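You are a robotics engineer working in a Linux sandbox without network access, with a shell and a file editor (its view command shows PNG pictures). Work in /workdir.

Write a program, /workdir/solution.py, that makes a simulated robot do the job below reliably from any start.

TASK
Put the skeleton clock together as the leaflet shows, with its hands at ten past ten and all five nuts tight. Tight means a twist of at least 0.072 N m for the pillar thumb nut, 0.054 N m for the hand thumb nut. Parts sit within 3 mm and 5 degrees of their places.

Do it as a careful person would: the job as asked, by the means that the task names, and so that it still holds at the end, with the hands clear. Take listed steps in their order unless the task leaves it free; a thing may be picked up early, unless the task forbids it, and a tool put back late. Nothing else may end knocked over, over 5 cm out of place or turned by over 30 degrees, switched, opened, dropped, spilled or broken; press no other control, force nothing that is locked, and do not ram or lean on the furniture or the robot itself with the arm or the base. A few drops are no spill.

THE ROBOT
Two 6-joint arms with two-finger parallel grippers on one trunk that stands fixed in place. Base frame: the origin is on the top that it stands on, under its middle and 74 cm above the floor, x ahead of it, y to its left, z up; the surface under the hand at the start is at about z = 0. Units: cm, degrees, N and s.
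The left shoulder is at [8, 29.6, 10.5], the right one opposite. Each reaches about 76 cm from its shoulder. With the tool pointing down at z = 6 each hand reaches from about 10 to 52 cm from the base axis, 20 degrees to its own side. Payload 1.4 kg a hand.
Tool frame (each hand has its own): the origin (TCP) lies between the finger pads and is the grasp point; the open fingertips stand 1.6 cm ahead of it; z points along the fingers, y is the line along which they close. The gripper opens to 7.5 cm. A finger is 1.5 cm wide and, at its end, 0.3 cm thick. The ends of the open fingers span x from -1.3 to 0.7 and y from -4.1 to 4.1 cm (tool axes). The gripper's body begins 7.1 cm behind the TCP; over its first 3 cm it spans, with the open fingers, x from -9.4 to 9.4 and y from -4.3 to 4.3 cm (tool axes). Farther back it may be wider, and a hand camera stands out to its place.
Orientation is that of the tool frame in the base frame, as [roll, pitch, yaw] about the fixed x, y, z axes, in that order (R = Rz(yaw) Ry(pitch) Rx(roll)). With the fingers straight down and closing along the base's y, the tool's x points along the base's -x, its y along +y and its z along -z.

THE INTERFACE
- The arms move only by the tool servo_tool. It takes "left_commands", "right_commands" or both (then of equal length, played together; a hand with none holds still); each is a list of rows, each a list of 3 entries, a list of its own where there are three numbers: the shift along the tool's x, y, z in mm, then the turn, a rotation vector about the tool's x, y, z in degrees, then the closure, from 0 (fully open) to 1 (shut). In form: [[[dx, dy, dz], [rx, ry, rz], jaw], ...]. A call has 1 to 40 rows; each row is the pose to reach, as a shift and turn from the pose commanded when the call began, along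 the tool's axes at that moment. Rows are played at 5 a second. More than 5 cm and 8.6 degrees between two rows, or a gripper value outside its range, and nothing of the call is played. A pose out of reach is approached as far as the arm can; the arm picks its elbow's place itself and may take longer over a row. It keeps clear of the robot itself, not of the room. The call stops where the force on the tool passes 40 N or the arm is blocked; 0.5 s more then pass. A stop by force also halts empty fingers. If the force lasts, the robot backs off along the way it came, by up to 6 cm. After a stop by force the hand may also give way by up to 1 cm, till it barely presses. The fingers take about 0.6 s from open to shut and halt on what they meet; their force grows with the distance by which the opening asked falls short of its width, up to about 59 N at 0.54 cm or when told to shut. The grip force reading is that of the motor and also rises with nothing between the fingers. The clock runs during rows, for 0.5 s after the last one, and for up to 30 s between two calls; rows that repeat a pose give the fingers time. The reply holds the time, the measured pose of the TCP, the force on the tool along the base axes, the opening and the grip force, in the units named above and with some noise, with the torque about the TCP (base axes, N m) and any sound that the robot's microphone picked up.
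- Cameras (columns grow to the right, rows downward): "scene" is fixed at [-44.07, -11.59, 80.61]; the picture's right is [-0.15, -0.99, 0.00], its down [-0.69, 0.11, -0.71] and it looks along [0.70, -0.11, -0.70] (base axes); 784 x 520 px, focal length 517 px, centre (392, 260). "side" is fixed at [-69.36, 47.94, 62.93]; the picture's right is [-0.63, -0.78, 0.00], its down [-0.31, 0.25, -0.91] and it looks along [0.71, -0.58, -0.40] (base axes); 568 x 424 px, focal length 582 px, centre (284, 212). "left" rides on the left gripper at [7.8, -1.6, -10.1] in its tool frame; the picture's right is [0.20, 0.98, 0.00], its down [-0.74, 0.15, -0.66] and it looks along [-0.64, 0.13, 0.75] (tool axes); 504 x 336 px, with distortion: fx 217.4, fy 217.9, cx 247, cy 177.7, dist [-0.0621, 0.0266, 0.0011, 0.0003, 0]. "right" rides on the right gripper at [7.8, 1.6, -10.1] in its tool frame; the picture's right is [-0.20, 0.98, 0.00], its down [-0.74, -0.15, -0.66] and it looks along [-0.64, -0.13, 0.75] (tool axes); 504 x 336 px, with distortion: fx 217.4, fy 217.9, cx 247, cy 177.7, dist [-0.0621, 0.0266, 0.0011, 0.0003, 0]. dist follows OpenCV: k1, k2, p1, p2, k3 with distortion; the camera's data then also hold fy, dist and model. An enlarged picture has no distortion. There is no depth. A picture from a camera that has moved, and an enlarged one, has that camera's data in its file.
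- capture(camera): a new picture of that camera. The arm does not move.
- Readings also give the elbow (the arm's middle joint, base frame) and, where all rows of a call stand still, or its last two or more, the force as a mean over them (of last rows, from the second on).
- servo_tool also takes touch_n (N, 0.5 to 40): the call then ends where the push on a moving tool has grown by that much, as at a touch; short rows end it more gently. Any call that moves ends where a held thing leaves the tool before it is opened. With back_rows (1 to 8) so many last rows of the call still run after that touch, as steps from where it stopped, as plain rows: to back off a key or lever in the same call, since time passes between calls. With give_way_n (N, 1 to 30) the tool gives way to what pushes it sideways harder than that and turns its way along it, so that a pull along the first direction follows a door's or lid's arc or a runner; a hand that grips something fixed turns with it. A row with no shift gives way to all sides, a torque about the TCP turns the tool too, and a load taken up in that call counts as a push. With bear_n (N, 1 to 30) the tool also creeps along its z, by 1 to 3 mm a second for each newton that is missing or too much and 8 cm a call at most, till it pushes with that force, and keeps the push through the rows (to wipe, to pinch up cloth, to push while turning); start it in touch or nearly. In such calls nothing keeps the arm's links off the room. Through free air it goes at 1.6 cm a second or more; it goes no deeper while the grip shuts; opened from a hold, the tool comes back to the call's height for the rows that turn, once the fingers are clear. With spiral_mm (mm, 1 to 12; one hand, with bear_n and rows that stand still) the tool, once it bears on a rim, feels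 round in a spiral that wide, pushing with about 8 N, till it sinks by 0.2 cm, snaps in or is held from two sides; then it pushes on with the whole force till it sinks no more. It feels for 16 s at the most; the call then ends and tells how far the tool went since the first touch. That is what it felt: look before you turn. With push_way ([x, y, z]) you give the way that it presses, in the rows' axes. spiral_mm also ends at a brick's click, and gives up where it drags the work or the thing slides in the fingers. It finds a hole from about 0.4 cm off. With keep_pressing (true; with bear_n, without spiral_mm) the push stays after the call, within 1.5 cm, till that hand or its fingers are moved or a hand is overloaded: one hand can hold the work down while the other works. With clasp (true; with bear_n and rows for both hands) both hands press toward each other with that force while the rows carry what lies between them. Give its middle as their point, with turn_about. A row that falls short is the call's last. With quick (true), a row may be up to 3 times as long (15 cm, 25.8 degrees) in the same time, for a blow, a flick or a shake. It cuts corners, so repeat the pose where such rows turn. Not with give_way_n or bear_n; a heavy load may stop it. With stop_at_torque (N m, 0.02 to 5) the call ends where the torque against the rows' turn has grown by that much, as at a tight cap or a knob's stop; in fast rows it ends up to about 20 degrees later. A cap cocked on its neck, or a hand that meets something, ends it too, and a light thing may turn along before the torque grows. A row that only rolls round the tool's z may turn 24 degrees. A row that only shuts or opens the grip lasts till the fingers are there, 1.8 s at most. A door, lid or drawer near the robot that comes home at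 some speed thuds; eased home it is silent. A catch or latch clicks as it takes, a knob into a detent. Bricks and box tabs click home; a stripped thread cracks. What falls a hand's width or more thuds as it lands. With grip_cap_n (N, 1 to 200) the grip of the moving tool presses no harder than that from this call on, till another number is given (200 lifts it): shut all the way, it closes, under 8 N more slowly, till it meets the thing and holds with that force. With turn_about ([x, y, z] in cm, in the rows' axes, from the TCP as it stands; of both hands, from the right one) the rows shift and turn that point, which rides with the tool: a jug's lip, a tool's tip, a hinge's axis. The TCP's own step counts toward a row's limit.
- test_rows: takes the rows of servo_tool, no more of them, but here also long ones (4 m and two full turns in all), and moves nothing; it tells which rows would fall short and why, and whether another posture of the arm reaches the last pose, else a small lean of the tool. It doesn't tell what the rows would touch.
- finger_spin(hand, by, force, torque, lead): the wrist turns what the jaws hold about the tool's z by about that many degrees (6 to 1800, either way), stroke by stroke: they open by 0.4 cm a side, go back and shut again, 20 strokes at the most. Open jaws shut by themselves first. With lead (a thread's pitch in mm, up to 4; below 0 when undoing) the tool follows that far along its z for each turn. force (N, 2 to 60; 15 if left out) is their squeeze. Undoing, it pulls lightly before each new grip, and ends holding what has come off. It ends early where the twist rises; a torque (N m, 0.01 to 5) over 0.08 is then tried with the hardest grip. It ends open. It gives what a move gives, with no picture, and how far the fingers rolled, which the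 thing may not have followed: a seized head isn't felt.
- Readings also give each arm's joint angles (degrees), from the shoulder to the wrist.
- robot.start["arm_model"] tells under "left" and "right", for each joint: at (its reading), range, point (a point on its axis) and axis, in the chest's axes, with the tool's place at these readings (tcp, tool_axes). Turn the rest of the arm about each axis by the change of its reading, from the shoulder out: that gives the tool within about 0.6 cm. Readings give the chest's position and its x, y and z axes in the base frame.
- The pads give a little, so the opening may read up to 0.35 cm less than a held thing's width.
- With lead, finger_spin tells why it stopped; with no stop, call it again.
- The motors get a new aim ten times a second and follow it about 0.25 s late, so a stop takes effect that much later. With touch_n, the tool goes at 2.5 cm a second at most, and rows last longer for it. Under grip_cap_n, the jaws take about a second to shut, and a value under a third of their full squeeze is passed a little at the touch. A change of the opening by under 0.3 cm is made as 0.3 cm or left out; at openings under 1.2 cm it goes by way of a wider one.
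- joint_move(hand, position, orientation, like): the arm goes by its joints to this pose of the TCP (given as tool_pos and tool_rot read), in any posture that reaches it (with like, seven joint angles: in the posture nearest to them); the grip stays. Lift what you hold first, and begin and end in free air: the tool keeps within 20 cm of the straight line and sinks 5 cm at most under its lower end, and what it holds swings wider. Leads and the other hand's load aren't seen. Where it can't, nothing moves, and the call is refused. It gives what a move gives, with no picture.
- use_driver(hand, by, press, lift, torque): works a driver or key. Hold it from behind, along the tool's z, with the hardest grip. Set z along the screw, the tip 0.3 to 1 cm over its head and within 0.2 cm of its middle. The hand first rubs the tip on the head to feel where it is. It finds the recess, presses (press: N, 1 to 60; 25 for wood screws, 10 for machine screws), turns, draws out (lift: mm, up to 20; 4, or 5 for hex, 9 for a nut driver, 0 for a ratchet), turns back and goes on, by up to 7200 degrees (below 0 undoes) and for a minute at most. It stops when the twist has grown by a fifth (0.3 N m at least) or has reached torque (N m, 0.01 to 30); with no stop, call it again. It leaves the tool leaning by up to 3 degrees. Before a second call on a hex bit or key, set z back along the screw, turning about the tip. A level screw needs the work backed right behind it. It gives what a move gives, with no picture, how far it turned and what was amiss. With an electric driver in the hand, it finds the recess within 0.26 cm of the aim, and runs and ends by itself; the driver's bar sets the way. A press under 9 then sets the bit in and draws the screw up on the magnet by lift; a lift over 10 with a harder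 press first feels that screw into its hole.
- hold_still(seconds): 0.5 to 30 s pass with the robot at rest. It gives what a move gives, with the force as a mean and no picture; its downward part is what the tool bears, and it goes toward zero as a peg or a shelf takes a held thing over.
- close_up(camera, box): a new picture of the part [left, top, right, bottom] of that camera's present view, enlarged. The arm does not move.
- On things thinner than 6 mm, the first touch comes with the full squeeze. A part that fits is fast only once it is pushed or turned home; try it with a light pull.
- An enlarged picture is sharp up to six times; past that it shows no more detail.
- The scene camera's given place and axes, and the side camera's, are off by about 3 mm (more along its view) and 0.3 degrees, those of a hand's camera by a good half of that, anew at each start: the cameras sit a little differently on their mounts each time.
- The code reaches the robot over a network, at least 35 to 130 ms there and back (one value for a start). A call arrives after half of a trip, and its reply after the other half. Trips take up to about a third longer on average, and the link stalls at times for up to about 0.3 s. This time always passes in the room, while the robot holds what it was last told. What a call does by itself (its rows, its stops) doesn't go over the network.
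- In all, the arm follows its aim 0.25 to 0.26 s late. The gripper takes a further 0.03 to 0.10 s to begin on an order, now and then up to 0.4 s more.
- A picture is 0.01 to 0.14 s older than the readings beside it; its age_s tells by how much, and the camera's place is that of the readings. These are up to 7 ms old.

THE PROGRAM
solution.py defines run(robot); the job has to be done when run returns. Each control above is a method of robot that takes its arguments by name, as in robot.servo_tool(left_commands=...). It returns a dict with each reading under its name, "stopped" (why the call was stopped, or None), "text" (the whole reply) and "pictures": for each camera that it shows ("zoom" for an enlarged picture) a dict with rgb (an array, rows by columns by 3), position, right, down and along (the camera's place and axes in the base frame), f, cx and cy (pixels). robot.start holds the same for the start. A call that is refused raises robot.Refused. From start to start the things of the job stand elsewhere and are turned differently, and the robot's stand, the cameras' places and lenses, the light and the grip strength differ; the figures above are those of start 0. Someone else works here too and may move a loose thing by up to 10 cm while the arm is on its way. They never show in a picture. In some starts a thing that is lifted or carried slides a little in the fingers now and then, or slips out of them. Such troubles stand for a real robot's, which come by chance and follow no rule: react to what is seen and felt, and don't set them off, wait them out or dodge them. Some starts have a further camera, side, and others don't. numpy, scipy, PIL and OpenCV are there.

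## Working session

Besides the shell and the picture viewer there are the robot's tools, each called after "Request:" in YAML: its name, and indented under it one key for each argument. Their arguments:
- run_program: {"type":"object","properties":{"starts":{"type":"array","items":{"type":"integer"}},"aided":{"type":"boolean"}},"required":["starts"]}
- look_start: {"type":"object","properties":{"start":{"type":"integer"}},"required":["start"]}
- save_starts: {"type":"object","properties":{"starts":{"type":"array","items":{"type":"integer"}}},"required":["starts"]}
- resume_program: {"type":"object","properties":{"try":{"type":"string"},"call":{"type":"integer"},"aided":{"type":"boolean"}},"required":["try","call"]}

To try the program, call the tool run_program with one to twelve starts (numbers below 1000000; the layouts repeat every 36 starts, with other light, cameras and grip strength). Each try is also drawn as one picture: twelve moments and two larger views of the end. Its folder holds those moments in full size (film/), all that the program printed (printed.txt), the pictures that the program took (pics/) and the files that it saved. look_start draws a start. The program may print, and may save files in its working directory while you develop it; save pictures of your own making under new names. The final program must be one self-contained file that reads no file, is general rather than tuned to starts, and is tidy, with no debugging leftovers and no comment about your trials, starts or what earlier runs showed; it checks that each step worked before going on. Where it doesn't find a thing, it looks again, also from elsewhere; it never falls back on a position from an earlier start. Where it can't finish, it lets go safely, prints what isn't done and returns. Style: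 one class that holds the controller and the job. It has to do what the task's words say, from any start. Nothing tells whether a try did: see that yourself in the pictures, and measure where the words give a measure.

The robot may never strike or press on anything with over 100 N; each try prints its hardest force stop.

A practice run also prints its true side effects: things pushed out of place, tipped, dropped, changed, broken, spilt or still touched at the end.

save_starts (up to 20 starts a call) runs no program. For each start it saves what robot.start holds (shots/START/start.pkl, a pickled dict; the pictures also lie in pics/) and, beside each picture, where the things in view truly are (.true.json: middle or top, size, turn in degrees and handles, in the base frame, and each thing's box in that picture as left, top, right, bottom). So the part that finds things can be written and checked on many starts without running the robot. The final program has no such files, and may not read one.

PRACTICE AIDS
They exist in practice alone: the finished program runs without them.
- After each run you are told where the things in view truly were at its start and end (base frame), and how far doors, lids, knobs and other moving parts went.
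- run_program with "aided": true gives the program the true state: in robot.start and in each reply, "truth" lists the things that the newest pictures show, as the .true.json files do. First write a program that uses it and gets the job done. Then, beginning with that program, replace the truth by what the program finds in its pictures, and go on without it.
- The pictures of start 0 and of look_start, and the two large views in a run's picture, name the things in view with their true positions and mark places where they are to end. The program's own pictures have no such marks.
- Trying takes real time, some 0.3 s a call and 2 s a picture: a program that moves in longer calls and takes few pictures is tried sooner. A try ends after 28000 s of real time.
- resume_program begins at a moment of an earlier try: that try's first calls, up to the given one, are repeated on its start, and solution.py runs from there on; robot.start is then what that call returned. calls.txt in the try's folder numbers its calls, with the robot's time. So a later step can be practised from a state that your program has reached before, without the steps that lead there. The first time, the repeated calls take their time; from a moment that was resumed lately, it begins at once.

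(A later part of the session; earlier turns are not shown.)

Request:
run_program:
  starts: [24,60,96,27,63,31,17]
  aided: true

```text
start 24: the program ran to its end; ended at 489 s after 1310 calls; force stops 9, the hardest at 44 N; side effects: none; picture: runs/048_start24/film.png
truly, at the start (base frame, cm): clock backboard middle [29.8, 18.2, 6.3], turned 102.0 degrees; mainspring barrel middle [15.3, 30.4, 1.9], turned -155.0 degrees; large clock wheel middle [33.4, 59.6, 1.8], turned -80.0 degrees; copper clock wheel middle [11.1, 53.4, 1.9], turned 174.0 degrees; escape wheel middle [43.3, 38.1, 2.2], turned -87.0 degrees; clock anchor middle [46.6, 45.9, 2.2], turned 29.0 degrees; clock front plate middle [12.0, -1.3, 1.2], turned 90.0 degrees; cannon pinion middle [3.5, 43.1, 1.4], turned 157.0 degrees; minute wheel middle [32.2, 33.3, 1.7], turned 82.0 degrees; hour wheel middle [38.9, 51.7, 2.1], turned 162.0 degrees; clock dial middle [21.8, -33.4, 1.3], turned -147.0 degrees; hour hand middle [23.1, -13.4, 0.4], turned -52.0 degrees; minute hand middle [52.1, -28.1, 0.4], turned -136.0 degrees; pillar thumb nut middle [37.9, 5.1, 0.5], turned -65.0 degrees; hand thumb nut middle [48.6, -18.3, 0.5], turned -38.0 degrees; leaflet middle [57.3, 20.4, 13.3], turned -91.0 degrees
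truly, at the end (base frame, cm): clock backboard middle [29.8, 18.2, 6.3], turned 102.0 degrees; mainspring barrel middle [15.3, 30.4, 1.9], turned -155.0 degrees; large clock wheel middle [33.4, 59.6, 1.8], turned -80.0 degrees; copper clock wheel middle [11.1, 53.4, 1.9], turned 174.0 degrees; escape wheel middle [43.3, 38.1, 2.2], turned -87.0 degrees; clock anchor middle [46.6, 45.9, 2.2], turned 29.0 degrees; clock front plate middle [12.0, -1.3, 1.2], turned 90.0 degrees; cannon pinion middle [3.5, 43.1, 1.4], turned 157.0 degrees; minute wheel middle [32.2, 33.3, 1.7], turned 82.0 degrees; hour wheel middle [38.9, 51.7, 2.1], turned 162.0 degrees; clock dial middle [21.8, -33.4, 1.3], turned -147.0 degrees; hour hand middle [23.1, -13.4, 0.4], turned -52.0 degrees; minute hand middle [52.1, -28.1, 0.4], turned -136.0 degrees; pillar thumb nut middle [37.9, 5.1, 0.5], turned -65.0 degrees; pillar thumb nut middle [29.8, 3.8, 0.5], turned -5.0 degrees; pillar thumb nut middle [36.3, -5.1, 0.5], turned 99.0 degrees
cannon pinion FAILED the robot keeps the hand from that place
done

start 60: the program ran to its end; ended at 496 s after 1328 calls; force stops 15, the hardest at 45 N; side effects: none; picture: runs/048_start60/film.png
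truly, at the start (base frame, cm): clock backboard middle [29.8, 18.2, 6.3], turned 102.0 degrees; mainspring barrel middle [15.3, 30.4, 1.9], turned -155.0 degrees; large clock wheel middle [33.4, 59.6, 1.8], turned -80.0 degrees; copper clock wheel middle [11.1, 53.4, 1.9], turned 174.0 degrees; escape wheel middle [43.3, 38.1, 2.2], turned -87.0 degrees; clock anchor middle [46.6, 45.9, 2.2], turned 29.0 degrees; clock front plate middle [12.0, -1.3, 1.2], turned 90.0 degrees; cannon pinion middle [3.5, 43.1, 1.4], turned 157.0 degrees; minute wheel middle [32.2, 33.3, 1.7], turned 82.0 degrees; hour wheel middle [38.9, 51.7, 2.1], turned 162.0 degrees; clock dial middle [21.8, -33.4, 1.3], turned -147.0 degrees; hour hand middle [23.1, -13.4, 0.4], turned -52.0 degrees; minute hand middle [52.1, -28.1, 0.4], turned -136.0 degrees; pillar thumb nut middle [37.9, 5.1, 0.5], turned -65.0 degrees; pillar thumb nut middle [29.8, 3.8, 0.5], turned -5.0 degrees; pillar thumb nut middle [30.1, -16.6, 0.5], turned 114.0 degrees
truly, at the end (base frame, cm): clock backboard middle [29.8, 18.2, 6.3], turned 102.0 degrees; mainspring barrel middle [15.3, 30.4, 1.9], turned -155.0 degrees; large clock wheel middle [33.4, 59.6, 1.8], turned -80.0 degrees; copper clock wheel middle [11.1, 53.4, 1.9], turned 174.0 degrees; escape wheel middle [43.3, 38.1, 2.2], turned -87.0 degrees; clock anchor middle [46.6, 45.9, 2.2], turned 29.0 degrees; clock front plate middle [12.0, -1.3, 1.2], turned 90.0 degrees; cannon pinion middle [3.5, 43.1, 1.4], turned 157.0 degrees; minute wheel middle [32.2, 33.3, 1.7], turned 82.0 degrees; hour wheel middle [38.9, 51.7, 2.1], turned 162.0 degrees; clock dial middle [21.8, -33.4, 1.3], turned -147.0 degrees; hour hand middle [23.1, -13.4, 0.4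], turned -52.0 degrees; minute hand middle [52.1, -28.1, 0.4], turned -136.0 degrees; pillar thumb nut middle [37.9, 5.1, 0.5], turned -65.0 degrees; pillar thumb nut middle [29.8, 3.8, 0.5], turned -5.0 degrees; pillar thumb nut middle [36.3, -5.1, 0.5], turned 99.0 degrees
cannon pinion FAILED the robot keeps the hand from that place
done

start 96: the program ran to its end; ended at 473 s after 1312 calls; force stops 14, the hardest at 44 N; side effects: none; picture: runs/048_start96/film.png
truly, at the start (base frame, cm): clock backboard middle [29.8, 18.2, 6.3], turned 102.0 degrees; mainspring barrel middle [15.3, 30.4, 1.9], turned -155.0 degrees; large clock wheel middle [33.4, 59.6, 1.8], turned -80.0 degrees; copper clock wheel middle [11.1, 53.4, 1.9], turned 174.0 degrees; escape wheel middle [43.3, 38.1, 2.2], turned -87.0 degrees; clock anchor middle [46.6, 45.9, 2.2], turned 29.0 degrees; clock front plate middle [12.0, -1.3, 1.2], turned 90.0 degrees; cannon pinion middle [3.5, 43.1, 1.4], turned 157.0 degrees; minute wheel middle [32.2, 33.3, 1.7], turned 82.0 degrees; hour wheel middle [38.9, 51.7, 2.1], turned 162.0 degrees; clock dial middle [21.8, -33.4, 1.3], turned -147.0 degrees; hour hand middle [23.1, -13.4, 0.4], turned -52.0 degrees; minute hand middle [52.1, -28.1, 0.4], turned -136.0 degrees; pillar thumb nut middle [36.3, -5.1, 0.5], turned 99.0 degrees; pillar thumb nut middle [30.1, -16.6, 0.5], turned 114.0 degrees; hand thumb nut middle [48.6, -18.3, 0.5], turned -38.0 degrees
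truly, at the end (base frame, cm): clock backboard middle [29.8, 18.2, 6.3], turned 102.0 degrees; mainspring barrel middle [15.3, 30.4, 1.9], turned -155.0 degrees; large clock wheel middle [33.4, 59.6, 1.8], turned -80.0 degrees; copper clock wheel middle [11.1, 53.4, 1.9], turned 174.0 degrees; escape wheel middle [43.3, 38.1, 2.2], turned -87.0 degrees; clock anchor middle [46.6, 45.9, 2.2], turned 29.0 degrees; clock front plate middle [12.0, -1.3, 1.2], turned 90.0 degrees; cannon pinion middle [3.5, 43.1, 1.4], turned 157.0 degrees; minute wheel middle [32.2, 33.3, 1.7], turned 82.0 degrees; hour wheel middle [38.9, 51.7, 2.1], turned 162.0 degrees; clock dial middle [21.8, -33.4, 1.3], turned -147.0 degrees; hour hand middle [23.1, -13.4, 0.4], turned -52.0 degrees; minute hand middle [52.1, -28.1, 0.4], turned -136.0 degrees; pillar thumb nut middle [37.9, 5.1, 0.5], turned -65.0 degrees; pillar thumb nut middle [29.8, 3.8, 0.5], turned -5.0 degrees; pillar thumb nut middle [36.3, -5.1, 0.5], turned 99.0 degrees
cannon pinion FAILED the robot keeps the hand from that place
done

start 27: the program ran to its end; ended at 175 s after 112 calls; force stops 0; side effects: none; picture: runs/048_start27/film.png
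truly, at the start (base frame, cm): clock backboard middle [22.4, 4.8, 6.3], turned -91.0 degrees; mainspring barrel middle [5.8, 9.3, 1.4], turned -158.0 degrees; large clock wheel middle [39.8, 13.1, 1.8], turned -159.0 degrees; copper clock wheel middle [30.2, 24.4, 2.9], turned 34.0 degrees; escape wheel middle [37.7, 2.4, 2.2], turned 79.0 degrees; clock anchor middle [31.1, 32.3, 3.2], turned 93.0 degrees; clock front plate middle [14.9, -16.7, 1.2], turned -86.0 degrees; cannon pinion middle [42.3, 25.4, 1.4], turned 97.0 degrees; minute wheel middle [26.9, 49.2, 0.7], turned 78.0 degrees; hour wheel middle [0.9, 41.4, 1.1], turned 175.0 degrees; clock dial middle [24.8, -36.7, 1.3], turned 10.0 degrees; hour hand middle [36.2, -29.2, 0.4], turned -17.0 degrees; minute hand middle [50.0, -30.9, 0.4], turned 161.0 degrees; pillar thumb nut middle [31.2, -8.8, 0.5], turned 42.0 degrees; pillar thumb nut middle [35.2, -7.9, 0.5], turned -157.0 degrees; pillar thumb nut middle [36.9, -13.4, 0.5], turned 177.0 degrees
truly, at the end (base frame, cm): clock backboard middle [22.4, 4.8, 6.3], turned -91.0 degrees; mainspring barrel middle [5.8, 9.3, 1.4], turned -158.0 degrees; large clock wheel middle [39.8, 13.1, 1.8], turned -159.0 degrees; copper clock wheel middle [30.2, 24.4, 2.9], turned 34.0 degrees; escape wheel middle [37.7, 2.4, 2.2], turned 79.0 degrees; clock anchor middle [31.1, 32.3, 3.2], turned 93.0 degrees; clock front plate middle [14.9, -16.7, 1.2], turned -86.0 degrees; cannon pinion middle [42.3, 25.4, 1.4], turned 97.0 degrees; minute wheel middle [26.9, 49.2, 0.7], turned 78.0 degrees; hour wheel middle [11.9, 50.6, 1.1], turned 52.0 degrees; clock dial middle [24.8, -36.7, 1.3], turned 10.0 degrees; hour hand middle [36.2, -29.2, 0.4], turned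 -17.0 degrees; minute hand middle [50.0, -30.9, 0.4], turned 161.0 degrees; pillar thumb nut middle [31.2, -8.8, 0.5], turned 42.0 degrees; pillar thumb nut middle [35.2, -7.9, 0.5], turned -157.0 degrees; pillar thumb nut middle [36.9, -13.4, 0.5], turned 177.0 degrees
hour wheel fetched in 54 calls
done

start 63: the program ran to its end; ended at 137 s after 90 calls; force stops 0; side effects: none; picture: runs/048_start63/film.png
truly, at the start (base frame, cm): clock backboard middle [22.4, 4.8, 6.3], turned -91.0 degrees; mainspring barrel middle [5.8, 9.3, 1.4], turned -158.0 degrees; large clock wheel middle [39.8, 13.1, 1.8], turned -159.0 degrees; copper clock wheel middle [30.2, 24.4, 2.9], turned 34.0 degrees; escape wheel middle [37.7, 2.4, 2.2], turned 79.0 degrees; clock anchor middle [31.1, 32.3, 3.2], turned 93.0 degrees; clock front plate middle [14.9, -16.7, 1.2], turned -86.0 degrees; cannon pinion middle [42.3, 25.4, 1.4], turned 97.0 degrees; minute wheel middle [26.9, 49.2, 0.7], turned 78.0 degrees; hour wheel middle [0.9, 41.4, 1.1], turned 175.0 degrees; clock dial middle [24.8, -36.7, 1.3], turned 10.0 degrees; hour hand middle [36.2, -29.2, 0.4], turned -17.0 degrees; minute hand middle [50.0, -30.9, 0.4], turned 161.0 degrees; pillar thumb nut middle [35.2, -7.9, 0.5], turned -157.0 degrees; pillar thumb nut middle [36.9, -13.4, 0.5], turned 177.0 degrees; pillar thumb nut middle [38.6, -20.7, 0.5], turned 65.0 degrees
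truly, at the end (base frame, cm): clock backboard middle [22.4, 4.8, 6.3], turned -91.0 degrees; mainspring barrel middle [5.8, 9.3, 1.4], turned -158.0 degrees; large clock wheel middle [39.8, 13.1, 1.8], turned -159.0 degrees; copper clock wheel middle [30.2, 24.4, 2.9], turned 34.0 degrees; escape wheel middle [37.7, 2.4, 2.2], turned 79.0 degrees; clock anchor middle [31.1, 32.3, 3.2], turned 93.0 degrees; clock front plate middle [14.9, -16.7, 1.2], turned -86.0 degrees; cannon pinion middle [42.3, 25.4, 1.4], turned 97.0 degrees; minute wheel middle [26.9, 49.2, 0.7], turned 78.0 degrees; hour wheel middle [11.5, 50.5, 1.1], turned 105.0 degrees; clock dial middle [24.8, -36.7, 1.3], turned 10.0 degrees; hour hand middle [36.2, -29.2, 0.4], turned -17.0 degrees; minute hand middle [50.0, -30.9, 0.4], turned 161.0 degrees; pillar thumb nut middle [35.2, -7.9, 0.5], turned -157.0 degrees; pillar thumb nut middle [36.9, -13.4, 0.5], turned 177.0 degrees; pillar thumb nut middle [38.6, -20.7, 0.5], turned 65.0 degrees
hour wheel fetched in 24 calls
done

start 31: the program ran to its end; ended at 367 s after 470 calls; force stops 0; side effects: none; picture: runs/048_start31/film.png
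truly, at the start (base frame, cm): clock backboard middle [27.1, -6.7, 6.3], turned -79.0 degrees; mainspring barrel middle [44.0, 11.5, 2.4], turned 96.0 degrees; large clock wheel middle [50.1, 23.6, 1.8], turned -63.0 degrees; copper clock wheel middle [36.9, 18.8, 2.9], turned -54.0 degrees; escape wheel middle [37.7, 12.3, 3.2], turned 125.0 degrees; clock anchor middle [46.7, -4.4, 2.2], turned -105.0 degrees; clock front plate middle [28.1, -28.0, 1.2], turned -106.0 degrees; cannon pinion middle [6.9, 18.1, 1.4], turned 124.0 degrees; minute wheel middle [39.6, 25.9, 1.7], turned 72.0 degrees; hour wheel middle [16.7, 22.3, 1.1], turned -110.0 degrees; clock dial middle [26.2, -45.8, 1.3], turned 3.0 degrees; hour hand middle [37.2, -42.2, 0.4], turned -46.0 degrees; minute hand middle [32.3, -57.7, 0.4], turned -129.0 degrees; pillar thumb nut middle [47.4, -14.3, 0.5], turned 48.0 degrees; pillar thumb nut middle [44.2, -27.6, 0.5], turned 90.0 degrees; pillar thumb nut middle [39.5, -27.3, 0.5], turned 91.0 degrees
truly, at the end (base frame, cm): clock backboard middle [27.1, -6.7, 6.3], turned -79.0 degrees; mainspring barrel middle [44.0, 11.5, 2.4], turned 96.0 degrees; large clock wheel middle [50.1, 23.6, 1.8], turned -63.0 degrees; copper clock wheel middle [36.9, 18.8, 2.9], turned -54.0 degrees; escape wheel middle [37.7, 12.3, 3.2], turned 125.0 degrees; clock anchor middle [46.7, -4.4, 2.2], turned -105.0 degrees; clock front plate middle [28.1, -28.0, 1.2], turned -106.0 degrees; cannon pinion middle [15.1, 5.6, 1.4], turned 92.0 degrees; minute wheel middle [39.6, 25.9, 1.7], turned 72.0 degrees; hour wheel middle [16.7, 22.3, 1.1], turned -110.0 degrees; clock dial middle [26.2, -45.8, 1.3], turned 3.0 degrees; hour hand middle [37.2, -42.2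, 0.4], turned -46.0 degrees; minute hand middle [32.3, -57.7, 0.4], turned -129.0 degrees; pillar thumb nut middle [47.4, -14.3, 0.5], turned 48.0 degrees; pillar thumb nut middle [44.2, -27.6, 0.5], turned 90.0 degrees; pillar thumb nut middle [39.5, -27.3, 0.5], turned 91.0 degrees
cannon pinion fetched in 399 calls
done

start 17: the program ran to its end; ended at 399 s after 336 calls; force stops 0; side effects: none; picture: runs/048_start17/film.png
truly, at the start (base frame, cm): clock backboard middle [30.7, 13.6, 6.3], turned -92.0 degrees; mainspring barrel middle [49.6, 40.8, 1.4], turned -5.0 degrees; large clock wheel middle [12.6, 37.7, 1.8], turned -155.0 degrees; copper clock wheel middle [13.3, 9.8, 1.9], turned 121.0 degrees; escape wheel middle [10.4, 16.7, 2.2], turned -173.0 degrees; clock anchor middle [39.7, 36.9, 3.2], turned -113.0 degrees; clock front plate middle [35.6, -3.6, 1.2], turned 0.0 degrees; cannon pinion middle [43.6, 15.6, 1.4], turned -137.0 degrees; minute wheel middle [23.2, 29.4, 1.7], turned -44.0 degrees; hour wheel middle [26.6, 55.6, 1.1], turned -127.0 degrees; clock dial middle [16.7, -16.5, 1.3], turned -39.0 degrees; hour hand middle [42.1, -24.2, 0.4], turned -157.0 degrees; minute hand middle [57.6, -27.3, 0.4], turned 144.0 degrees; pillar thumb nut middle [45.3, 2.5, 0.5], turned -98.0 degrees; pillar thumb nut middle [46.4, 9.4, 0.5], turned 115.0 degrees; pillar thumb nut middle [47.7, -10.6, 0.5], turned -67.0 degrees
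truly, at the end (base frame, cm): clock backboard middle [30.7, 13.6, 6.3], turned -92.0 degrees; mainspring barrel middle [49.6, 40.8, 1.4], turned -5.0 degrees; large clock wheel middle [18.4, 24.3, 1.8], turned 168.0 degrees; copper clock wheel middle [13.3, 9.8, 1.9], turned 121.0 degrees; escape wheel middle [12.1, -2.9, 2.2], turned 83.0 degrees; clock anchor middle [39.7, 36.9, 3.2], turned -113.0 degrees; clock front plate middle [35.6, -3.6, 1.2], turned 0.0 degrees; cannon pinion middle [43.6, 15.6, 1.4], turned -137.0 degrees; minute wheel middle [23.2, 29.4, 1.7], turned -44.0 degrees; hour wheel middle [26.6, 55.6, 1.1], turned -127.0 degrees; clock dial middle [16.7, -16.5, 1.3], turned -39.0 degrees; hour hand middle [42.1, -24.2, 0.4], turned -157.0 degrees; minute hand middle [57.6, -27.3, 0.4], turned 144.0 degrees; pillar thumb nut middle [46.4, 9.4, 0.5], turned 115.0 degrees; pillar thumb nut middle [47.7, -10.6, 0.5], turned -67.0 degrees; hand thumb nut middle [53.0, -14.8, 0.5], turned -48.0 degrees
large wheel fetched in 155 calls
escape wheel fetched in 113 calls
done
```

```bash
cd /workdir; grep -v "test_rows\|see board\|see backboard" runs/048_start60/log.txt | awk '/plan cannon/{f=1} f' | sed 's/ c[0-9]*\]/]/; s/  */ /g; s/left joints allow.*//; s/out of reach, approached as far as the arm can//; s/(the readings.*//' | cut -c1-170 | head -30; for s in 27 31 17; do grep -c "plain way" runs/048_start$s/log.txt; grep "plain way\|TROUBLE" runs/048_start$s/log.txt | cut -c1-90 | head -8; done
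```

```text
[164 t225] plan cannon pinion 0.86 left True [29.8 18.2 8.32] 12.0 [ 73.72 -11.58 48.2 -26.44 6.32 -28.73] [-10.86 -7.46 26.67 -23.35 -10.73 112.62]
[166 t230] see cannon pinion [0.75 0.8 ] [ 0.06 0.16 -0.15 -0.04 -0.41 0.02]
 !! 167 servo_tool None | time: 231.9 left hand : row 4 (row 4: the arm would meet the robot's body; short by 0.5 cm and 0.0 degrees) 
 !! 170 servo_tool None | time: 234.4 left hand : row 2 (row 2: the arm would meet the robot's body; short by 0.8 cm and 1.0 degrees) 
 !! 173 servo_tool None | time: 237.1 left hand : row 3 (row 3: the arm would meet the robot's body; short by 0.5 cm and 0.0 degrees) 
[175 t239] plain way down short [-0.41 0.07 -2.22]
 !! 176 servo_tool None | time: 239.7 left hand : row 2 (row 2: the arm would meet the robot's body; short by 0.4 cm and 1.0 degrees) 
[178 t241] plain way down short [-0.4 0.07 -2.21]
 !! 179 servo_tool None | time: 242.2 left hand : row 2 (row 2: the arm would meet the robot's body; short by 0.4 cm and 1.0 degrees) 
[181 t244] plain way down short [-0.4 0.07 -2.2 ]
[181 t244] TROUBLE the robot keeps the hand from that place
[351 t249] plan cannon pinion 0.86 left False [21. 12. 0.] 7.5 [120.02 -25.52 55.35 -26.56 -6.35 59.15] [-57.05 12.43 23.9 -29.49 4.07 -33.37]
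[353 t271] see cannon pinion [0.72 0.74] [ 0.34 0.24 0.15 0.33 -0.44 0.06]
 !! 354 servo_tool None | time: 273.1 left hand : row 7 (row 7: the arm would meet the robot's body; short by 0.7 cm and 3.0 degrees) 
 !! 357 servo_tool None | time: 275.5 left hand : row 1 (row 1: the arm would meet the robot's body; short by 0.6 cm and 1.0 degrees) 
 !! 360 servo_tool None | time: 277.8 left hand : row 1 (row 1: the arm would meet the robot's body; short by 0.5 cm and 1.0 degrees) 
[362 t279] plain way down short [-0.34 -0.03 -2.15]
 !! 363 servo_tool None | time: 280.1 left hand : row 1 (row 1: the arm would meet the robot's body; short by 0.4 cm and 1.0 degrees) 
[365 t282] plain way down short [-0.33 -0.03 -2.15]
 !! 366 servo_tool None | time: 282.4 left hand : row 1 (row 1: the arm would meet the robot's body; short by 0.4 cm and 1.0 degrees) 
[368 t284] plain way down short [-0.33 -0.02 -2.15]
[368 t284] TROUBLE the robot keeps the hand from that place
[447 t290] plan cannon pinion 0.86 left False [21. 12. 0.] 7.5 [ 62.14 -26.11 55.51 -26.17 7.2 -62.46] [-57.05 12.43 23.9 -29.49 4.07 -33.37]
[449 t305] see cannon pinion [0.75 0.79] [-0.31 -0.19 -0.21 -0.3 -0.3 0.14]
 !! 450 servo_tool None | time: 306.4 left hand : row 4 (row 4: the arm would meet the robot's body; short by 0.6 cm and 0.0 degrees) 
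 !! 453 servo_tool None | time: 308.9 left hand : row 2 (row 2: the arm would meet the robot's body; short by 0.7 cm and 0.0 degrees) 
 !! 456 servo_tool None | time: 311.6 left hand : row 3 (row 3: the arm would meet the robot's body; short by 0.6 cm and 0.0 degrees) 
[458 t313] plain way down short [-0.39 0.16 -2.2 ]
 !! 459 servo_tool None | time: 314.2 left hand : row 2 (row 2: the arm would meet the robot's body; short by 0.4 cm and 0.0 degrees) 
[461 t316] plain way down short [-0.37 0.14 -2.19]
0
[83 t134 c7] TROUBLE the hour wheel slipped out of the fingers
15
[88 t137 c9] plain way down short [-0.44  0.21 -2.48]
[91 t140 c9] plain way down short [-0.46  0.24 -2.41]
[94 t142 c9] plain way down short [-0.43  0.4  -2.05]
[94 t142 c9] TROUBLE the robot keeps the hand from that place
[164 t182 c10] plain way down short [ 0.19  0.05 -2.03]
[167 t186 c10] plain way down short [ 0.18  0.06 -2.05]
[170 t189 c10] plain way down short [ 0.17  0.06 -2.06]
[170 t189 c10] TROUBLE the robot keeps the hand from that place
9
[84 t127 c5] plain way down short [-0.11 -0.03 -0.54]
[94 t136 c5] plain way down short [-0.22  0.02 -0.7 ]
[104 t146 c5] plain way down short [-0.16 -0.01 -0.68]
[114 t156 c6] plain way down short [-0.22 -0.04 -0.6 ]
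[124 t167 c6] plain way down short [-0.16 -0.1  -0.66]
[129 t169 c6] TROUBLE the fingers do not get to the large wheel
[177 t194 c9] plain way down short [ 0.02  0.11 -0.24]
[189 t209 c9] plain way down short [ 0.05  0.01 -0.25]
```

```bash
cd /workdir; ls; ls src tmp/src_048; diff tmp/src_048/50_control.py src/50_control.py; diff -rq tmp/src_048 src; grep -n "passed its limit" runs/048_start60/log.txt | head -20
```

```text
__pycache__
dev
pics
runs
shots
solution.py
src
start0
tmp
src:
10_geom.py
20_vision.py
30_shapes.py
40_arm.py
50_control.py
60_look.py
65_search.py
70_plan.py
80_job.py

tmp/src_048:
10_geom.py
20_vision.py
30_shapes.py
40_arm.py
50_control.py
60_look.py
65_search.py
70_plan.py
80_job.py
134,135c134,141
<                 break
<         raise Trouble("the arm was stopped on its way down")
---
>                 raise Trouble("the arm was stopped on its way down")
>         for pull in (0.0, 1.0, 1.0):
>             arm.goal, arm.mark = arm.tool, arm.read
>             self.glide(arm, shifted(goal, pull * gap(arm.tool, goal)[:3] * [0.5, 0.5, 0]), 0.3)
>             self.say("plain way down", self.halt, gap(arm.tool, goal)[:3])
>             if np.linalg.norm(gap(arm.tool, goal)[:3] * [1, 1, 0.4]) < 0.4 and self.halt in ("", "short"):
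>                 return
>         raise Trouble("the robot keeps the hand from that place")
Files tmp/src_048/50_control.py and src/50_control.py differ
12:   !! 26 servo_tool stopped in row 12 (right hand): the force on the tool passed its limit at 41 N (the readings are from after the stop); the commanded pose is now the measured one | time: 18.3 right joints allow a turn about the tool's z of: [140.0, -120.0] stops so far: 1, the hardest at 41 N stopped in row 12 (right hand): the force on the tool passed its limit at 41 N (the readings are from after the stop); the commanded pose is now the measured one
13:   !! 29 servo_tool stopped in row 11 (right hand): the force on the tool passed its limit at 44 N (the readings are from after the stop); the commanded pose is now the measured one | time: 22.5 right joints allow a turn about the tool's z of: [140.0, -110.0] stops so far: 2, the hardest at 44 N stopped in row 11 (right hand): the force on the tool passed its limit at 44 N (the readings are from after the stop); the commanded pose is now the measured one
14:   !! 32 servo_tool stopped in row 9 (right hand): the force on the tool passed its limit at 45 N (the readings are from after the stop); the commanded pose is now the measured one | time: 26.3 right joints allow a turn about the tool's z of: [150.0, -110.0] stops so far: 3, the hardest at 45 N stopped in row 9 (right hand): the force on the tool passed its limit at 45 N (the readings are from after the stop); the commanded pose is now the measured one
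15:   !! 36 servo_tool stopped in row 9 (right hand): the force on the tool passed its limit at 43 N (the readings are from after the stop); the commanded pose is now the measured one | time: 31.5 right joints allow a turn about the tool's z of: [150.0, -110.0] stops so far: 4, the hardest at 45 N stopped in row 9 (right hand): the force on the tool passed its limit at 43 N (the readings are from after the stop); the commanded pose is now the measured one
16:   !! 41 servo_tool stopped in row 9 (right hand): the force on the tool passed its limit at 43 N (the readings are from after the stop); the commanded pose is now the measured one | time: 38.2 right joints allow a turn about the tool's z of: [140.0, -120.0] stops so far: 5, the hardest at 45 N stopped in row 9 (right hand): the force on the tool passed its limit at 43 N (the readings are from after the stop); the commanded pose is now the measured one
17:   !! 45 servo_tool stopped in row 9 (right hand): the force on the tool passed its limit at 42 N (the readings are from after the stop); the commanded pose is now the measured one | time: 43.4 right joints allow a turn about the tool's z of: [140.0, -120.0] stops so far: 6, the hardest at 45 N stopped in row 9 (right hand): the force on the tool passed its limit at 42 N (the readings are from after the stop); the commanded pose is now the measured one
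18:   !! 49 servo_tool stopped in row 9 (right hand): the force on the tool passed its limit at 42 N (the readings are from after the stop); the commanded pose is now the measured one | time: 48.5 right joints allow a turn about the tool's z of: [140.0, -120.0] stops so far: 7, the hardest at 45 N stopped in row 9 (right hand): the force on the tool passed its limit at 42 N (the readings are from after the stop); the commanded pose is now the measured one
20:   !! 53 servo_tool stopped in row 9 (right hand): the force on the tool passed its limit at 43 N (the readings are from after the stop); the commanded pose is now the measured one | time: 53.9 right joints allow a turn about the tool's z of: [140.0, -120.0] stops so far: 8, the hardest at 45 N stopped in row 9 (right hand): the force on the tool passed its limit at 43 N (the readings are from after the stop); the commanded pose is now the measured one
21:   !! 57 servo_tool stopped in row 9 (right hand): the force on the tool passed its limit at 43 N (the readings are from after the stop); the commanded pose is now the measured one | time: 59.2 right joints allow a turn about the tool's z of: [110.0, -120.0] stops so far: 9, the hardest at 45 N stopped in row 9 (right hand): the force on the tool passed its limit at 43 N (the readings are from after the stop); the commanded pose is now the measured one
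22:   !! 61 servo_tool stopped in row 9 (right hand): the force on the tool passed its limit at 42 N (the readings are from after the stop); the commanded pose is now the measured one | time: 64.5 right joints allow a turn about the tool's z of: [90.0, -120.0] stops so far: 10, the hardest at 45 N stopped in row 9 (right hand): the force on the tool passed its limit at 42 N (the readings are from after the stop); the commanded pose is now the measured one
24:   !! 65 servo_tool stopped in row 9 (right hand): the force on the tool passed its limit at 42 N (the readings are from after the stop); the commanded pose is now the measured one | time: 69.8 right joints allow a turn about the tool's z of: [70.0, -120.0] stops so far: 11, the hardest at 45 N stopped in row 9 (right hand): the force on the tool passed its limit at 42 N (the readings are from after the stop); the commanded pose is now the measured one
25:   !! 69 servo_tool stopped in row 8 (right hand): the force on the tool passed its limit at 42 N (the readings are from after the stop); the commanded pose is now the measured one | time: 75.0 right joints allow a turn about the tool's z of: [60.0, -120.0] stops so far: 12, the hardest at 45 N stopped in row 8 (right hand): the force on the tool passed its limit at 42 N (the readings are from after the stop); the commanded pose is now the measured one
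26:   !! 73 servo_tool stopped in row 8 (right hand): the force on the tool passed its limit at 41 N (the readings are from after the stop); the commanded pose is now the measured one | time: 80.4 right joints allow a turn about the tool's z of: [50.0, -120.0] stops so far: 13, the hardest at 45 N stopped in row 8 (right hand): the force on the tool passed its limit at 41 N (the readings are from after the stop); the commanded pose is now the measured one
28:   !! 77 servo_tool stopped in row 8 (right hand): the force on the tool passed its limit at 41 N (the readings are from after the stop); the commanded pose is now the measured one | time: 86.0 right joints allow a turn about the tool's z of: [30.0, -120.0] stops so far: 14, the hardest at 45 N stopped in row 8 (right hand): the force on the tool passed its limit at 41 N (the readings are from after the stop); the commanded pose is now the measured one
29:   !! 82 servo_tool stopped in row 3 (right hand): the force on the tool passed its limit at 41 N (the readings are from after the stop); the commanded pose is now the measured one | time: 92.1 left joints allow a turn about the tool's z of: [130.0, -130.0] stops so far: 15, the hardest at 45 N stopped in row 3 (right hand): the force on the tool passed its limit at 41 N (the readings are from after the stop); the commanded pose is now the measured one
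```

```bash
cd /workdir; head -40 runs/048_start60/log.txt | cut -c1-260; echo; sed -n 1,50p runs/048_start60/calls.txt | cut -c1-220; echo; for s in 24 96; do grep -c "passed its limit" runs/048_start$s/log.txt; grep "passed its limit" runs/048_start$s/log.txt | head -3 | cut -c1-200; done; grep -c "passed its limit" runs/042_start60/log.txt; grep -l "passed its limit" runs/04*/log.txt
```

```text
[6 t7 c1]   see backboard 0.6991613578130648 [ 1.21 -1.73 -0.49  0.13  0.14 -3.17]
[7 t7 c1]   see backboard 0.08132490615252672 [ 3.89 -3.86  0.02 -0.03 -0.21  0.34]
[8 t7 c2]   see backboard 0.059775721858248636 [ 5.62  0.78  0.02 -0.16  0.21 94.41]
[9 t7 c2]   see backboard 0.08792994635021786 [-3.73  0.72  0.01 -0.03 -0.07 -0.31]
[11 t7 c2]   see backboard 0.07658804885897019 [ -5.06   2.97  -0.03   0.02  -0.01 -82.86]
[12 t7 c3]   see backboard 0.1052936605136943 [ -0.35  -3.2    0.01   0.06  -0.1  -29.97]
[13 t7 c3]   see backboard 0.07759605692797696 [   2.69   -9.8     0.05    0.07   -0.02 -126.13]
[14 t7 c3]   see backboard 0.1761510089218177 [-2.57  0.76 -0.   -0.04 -0.3  60.92]
[16 t7 c4]   see leaflet 0.9587331631591841 [-0.53 -0.19 -0.12  0.23 -0.07 -1.05]
[18 t7 c4]   see peg board 0.7038658394578878 [-0.28 -1.77 -0.36  0.63 -0.06 89.17]
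[24 t7 c4] layout 24 missing []
   !! 26 servo_tool stopped in row 12 (right hand): the force on the tool passed its limit at 41 N (the readings are from after the stop); the commanded pose is now the measured one | time: 18.3 right joints allow a turn about the tool's z of: [140.0, -120.0] 
   !! 29 servo_tool stopped in row 11 (right hand): the force on the tool passed its limit at 44 N (the readings are from after the stop); the commanded pose is now the measured one | time: 22.5 right joints allow a turn about the tool's z of: [140.0, -110.0] 
   !! 32 servo_tool stopped in row 9 (right hand): the force on the tool passed its limit at 45 N (the readings are from after the stop); the commanded pose is now the measured one | time: 26.3 right joints allow a turn about the tool's z of: [150.0, -110.0] s
   !! 36 servo_tool stopped in row 9 (right hand): the force on the tool passed its limit at 43 N (the readings are from after the stop); the commanded pose is now the measured one | time: 31.5 right joints allow a turn about the tool's z of: [150.0, -110.0] s
   !! 41 servo_tool stopped in row 9 (right hand): the force on the tool passed its limit at 43 N (the readings are from after the stop); the commanded pose is now the measured one | time: 38.2 right joints allow a turn about the tool's z of: [140.0, -120.0] s
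   !! 45 servo_tool stopped in row 9 (right hand): the force on the tool passed its limit at 42 N (the readings are from after the stop); the commanded pose is now the measured one | time: 43.4 right joints allow a turn about the tool's z of: [140.0, -120.0] s
   !! 49 servo_tool stopped in row 9 (right hand): the force on the tool passed its limit at 42 N (the readings are from after the stop); the commanded pose is now the measured one | time: 48.5 right joints allow a turn about the tool's z of: [140.0, -120.0] s
[52 t52 c4] TROUBLE on the way the arm was stopped on its way
   !! 53 servo_tool stopped in row 9 (right hand): the force on the tool passed its limit at 43 N (the readings are from after the stop); the commanded pose is now the measured one | time: 53.9 right joints allow a turn about the tool's z of: [140.0, -120.0] s
   !! 57 servo_tool stopped in row 9 (right hand): the force on the tool passed its limit at 43 N (the readings are from after the stop); the commanded pose is now the measured one | time: 59.2 right joints allow a turn about the tool's z of: [110.0, -120.0] s
   !! 61 servo_tool stopped in row 9 (right hand): the force on the tool passed its limit at 42 N (the readings are from after the stop); the commanded pose is now the measured one | time: 64.5 right joints allow a turn about the tool's z of: [90.0, -120.0] st
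[64 t67 c4] TROUBLE on the way the arm was stopped on its way
   !! 65 servo_tool stopped in row 9 (right hand): the force on the tool passed its limit at 42 N (the readings are from after the stop); the commanded pose is now the measured one | time: 69.8 right joints allow a turn about the tool's z of: [70.0, -120.0] st
   !! 69 servo_tool stopped in row 8 (right hand): the force on the tool passed its limit at 42 N (the readings are from after the stop); the commanded pose is now the measured one | time: 75.0 right joints allow a turn about the tool's z of: [60.0, -120.0] st
   !! 73 servo_tool stopped in row 8 (right hand): the force on the tool passed its limit at 41 N (the readings are from after the stop); the commanded pose is now the measured one | time: 80.4 right joints allow a turn about the tool's z of: [50.0, -120.0] st
[76 t83 c5] TROUBLE on the way the arm was stopped on its way
   !! 77 servo_tool stopped in row 8 (right hand): the force on the tool passed its limit at 41 N (the readings are from after the stop); the commanded pose is now the measured one | time: 86.0 right joints allow a turn about the tool's z of: [30.0, -120.0] st
   !! 82 servo_tool stopped in row 3 (right hand): the force on the tool passed its limit at 41 N (the readings are from after the stop); the commanded pose is now the measured one | time: 92.1 left joints allow a turn about the tool's z of: [130.0, -130.0] st
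[87 t99 c5]   see board 0.6706583511023425 [-0.06  1.31 -0.36  2.65  2.44 -2.51]
[90 t104 c5]   see board 0.693026560620217 [-0.35  0.06 -0.35  0.32  0.66 -0.18]
[93 t110 c5]   see board 0.7185848551718533 [-0.19 -0.09  0.02 -0.19  0.53  0.15]
[96 t115 c5]   see board 0.7212772239215307 [-0.16 -0.22 -0.1  -0.16  0.33  0.1 ]
[99 t121 c5]   see board 0.7433118086515338 [ 0.22  0.44  0.08  0.47 -0.15  0.01]
[105 t134 c6]   see board 0.6543679232406161 [-1.41  0.23  0.08 -0.62  1.28  0.99]
[108 t139 c6]   see board 0.7321227600833634 [ 0.15 -0.05  0.18  0.38  0.1  -0.31]
[111 t143 c6]   see board 0.7357042775262067 [ 0.08 -0.12  0.18 -0.18 -0.04 -0.07]
[113 t147 c6]   see board 0.7450935997756253 [ 0.19 -0.07  0.07 -0.    0.04 -0.45]
[115 t150 c6]   see board 0.7835934312157802 [-0.06 -0.16 -0.15 -0.27  0.34 -0.12]
[117 t154 c6]   see board 0.7000580322516029 [-0.12 -0.12 -0.13 -0.28  0.14  0.3 ]

1 0.8 s joint_move
2 1.6 s joint_move
3 4.3 s servo_tool
4 7.1 s servo_tool
5 7.2 s close_up
6 7.4 s close_up
7 7.8 s close_up
8 8.2 s close_up
9 8.7 s close_up
10 9.1 s close_up
11 9.3 s close_up
12 9.7 s close_up
13 10.1 s close_up
14 10.5 s close_up
15 10.9 s close_up
16 11.1 s close_up
17 11.4 s close_up
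18 11.5 s close_up
19 11.8 s close_up
20 11.9 s close_up
21 12.0 s close_up
22 12.1 s close_up
23 12.1 s close_up
24 12.2 s close_up
25 15.4 s servo_tool
26 18.3 s servo_tool
27 19.1 s joint_move
28 19.8 s joint_move
29 22.5 s servo_tool
30 23.3 s joint_move
31 24.1 s joint_move
32 26.3 s servo_tool
33 27.1 s joint_move
34 27.8 s joint_move
35 29.2 s servo_tool
36 31.5 s servo_tool
37 32.2 s joint_move
38 33.0 s joint_move
39 34.4 s servo_tool
40 35.8 s servo_tool
41 38.2 s servo_tool
42 39.0 s joint_move
43 39.8 s joint_move
44 41.1 s servo_tool
45 43.4 s servo_tool
46 44.1 s joint_move
47 44.9 s joint_move
48 46.3 s servo_tool
49 48.5 s servo_tool
50 49.3 s joint_move

9
   !! 18 servo_tool stopped in row 12 (right hand): the force on the tool passed its limit at 42 N (the readings are from after the stop); the commanded pose is now the measured one | time: 16.0 right
   !! 21 servo_tool stopped in row 11 (right hand): the force on the tool passed its limit at 44 N (the readings are from after the stop); the commanded pose is now the measured one | time: 20.3 right
   !! 24 servo_tool stopped in row 9 (right hand): the force on the tool passed its limit at 43 N (the readings are from after the stop); the commanded pose is now the measured one | time: 24.2 right 
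14
   !! 20 servo_tool stopped in row 12 (right hand): the force on the tool passed its limit at 41 N (the readings are from after the stop); the commanded pose is now the measured one | time: 15.8 right
   !! 23 servo_tool stopped in row 11 (right hand): the force on the tool passed its limit at 43 N (the readings are from after the stop); the commanded pose is now the measured one | time: 20.0 right
   !! 26 servo_tool stopped in row 9 (right hand): the force on the tool passed its limit at 44 N (the readings are from after the stop); the commanded pose is now the measured one | time: 23.8 right 
0
runs/046_start88/log.txt
runs/048_start24/log.txt
runs/048_start60/log.txt
runs/048_start96/log.txt
```

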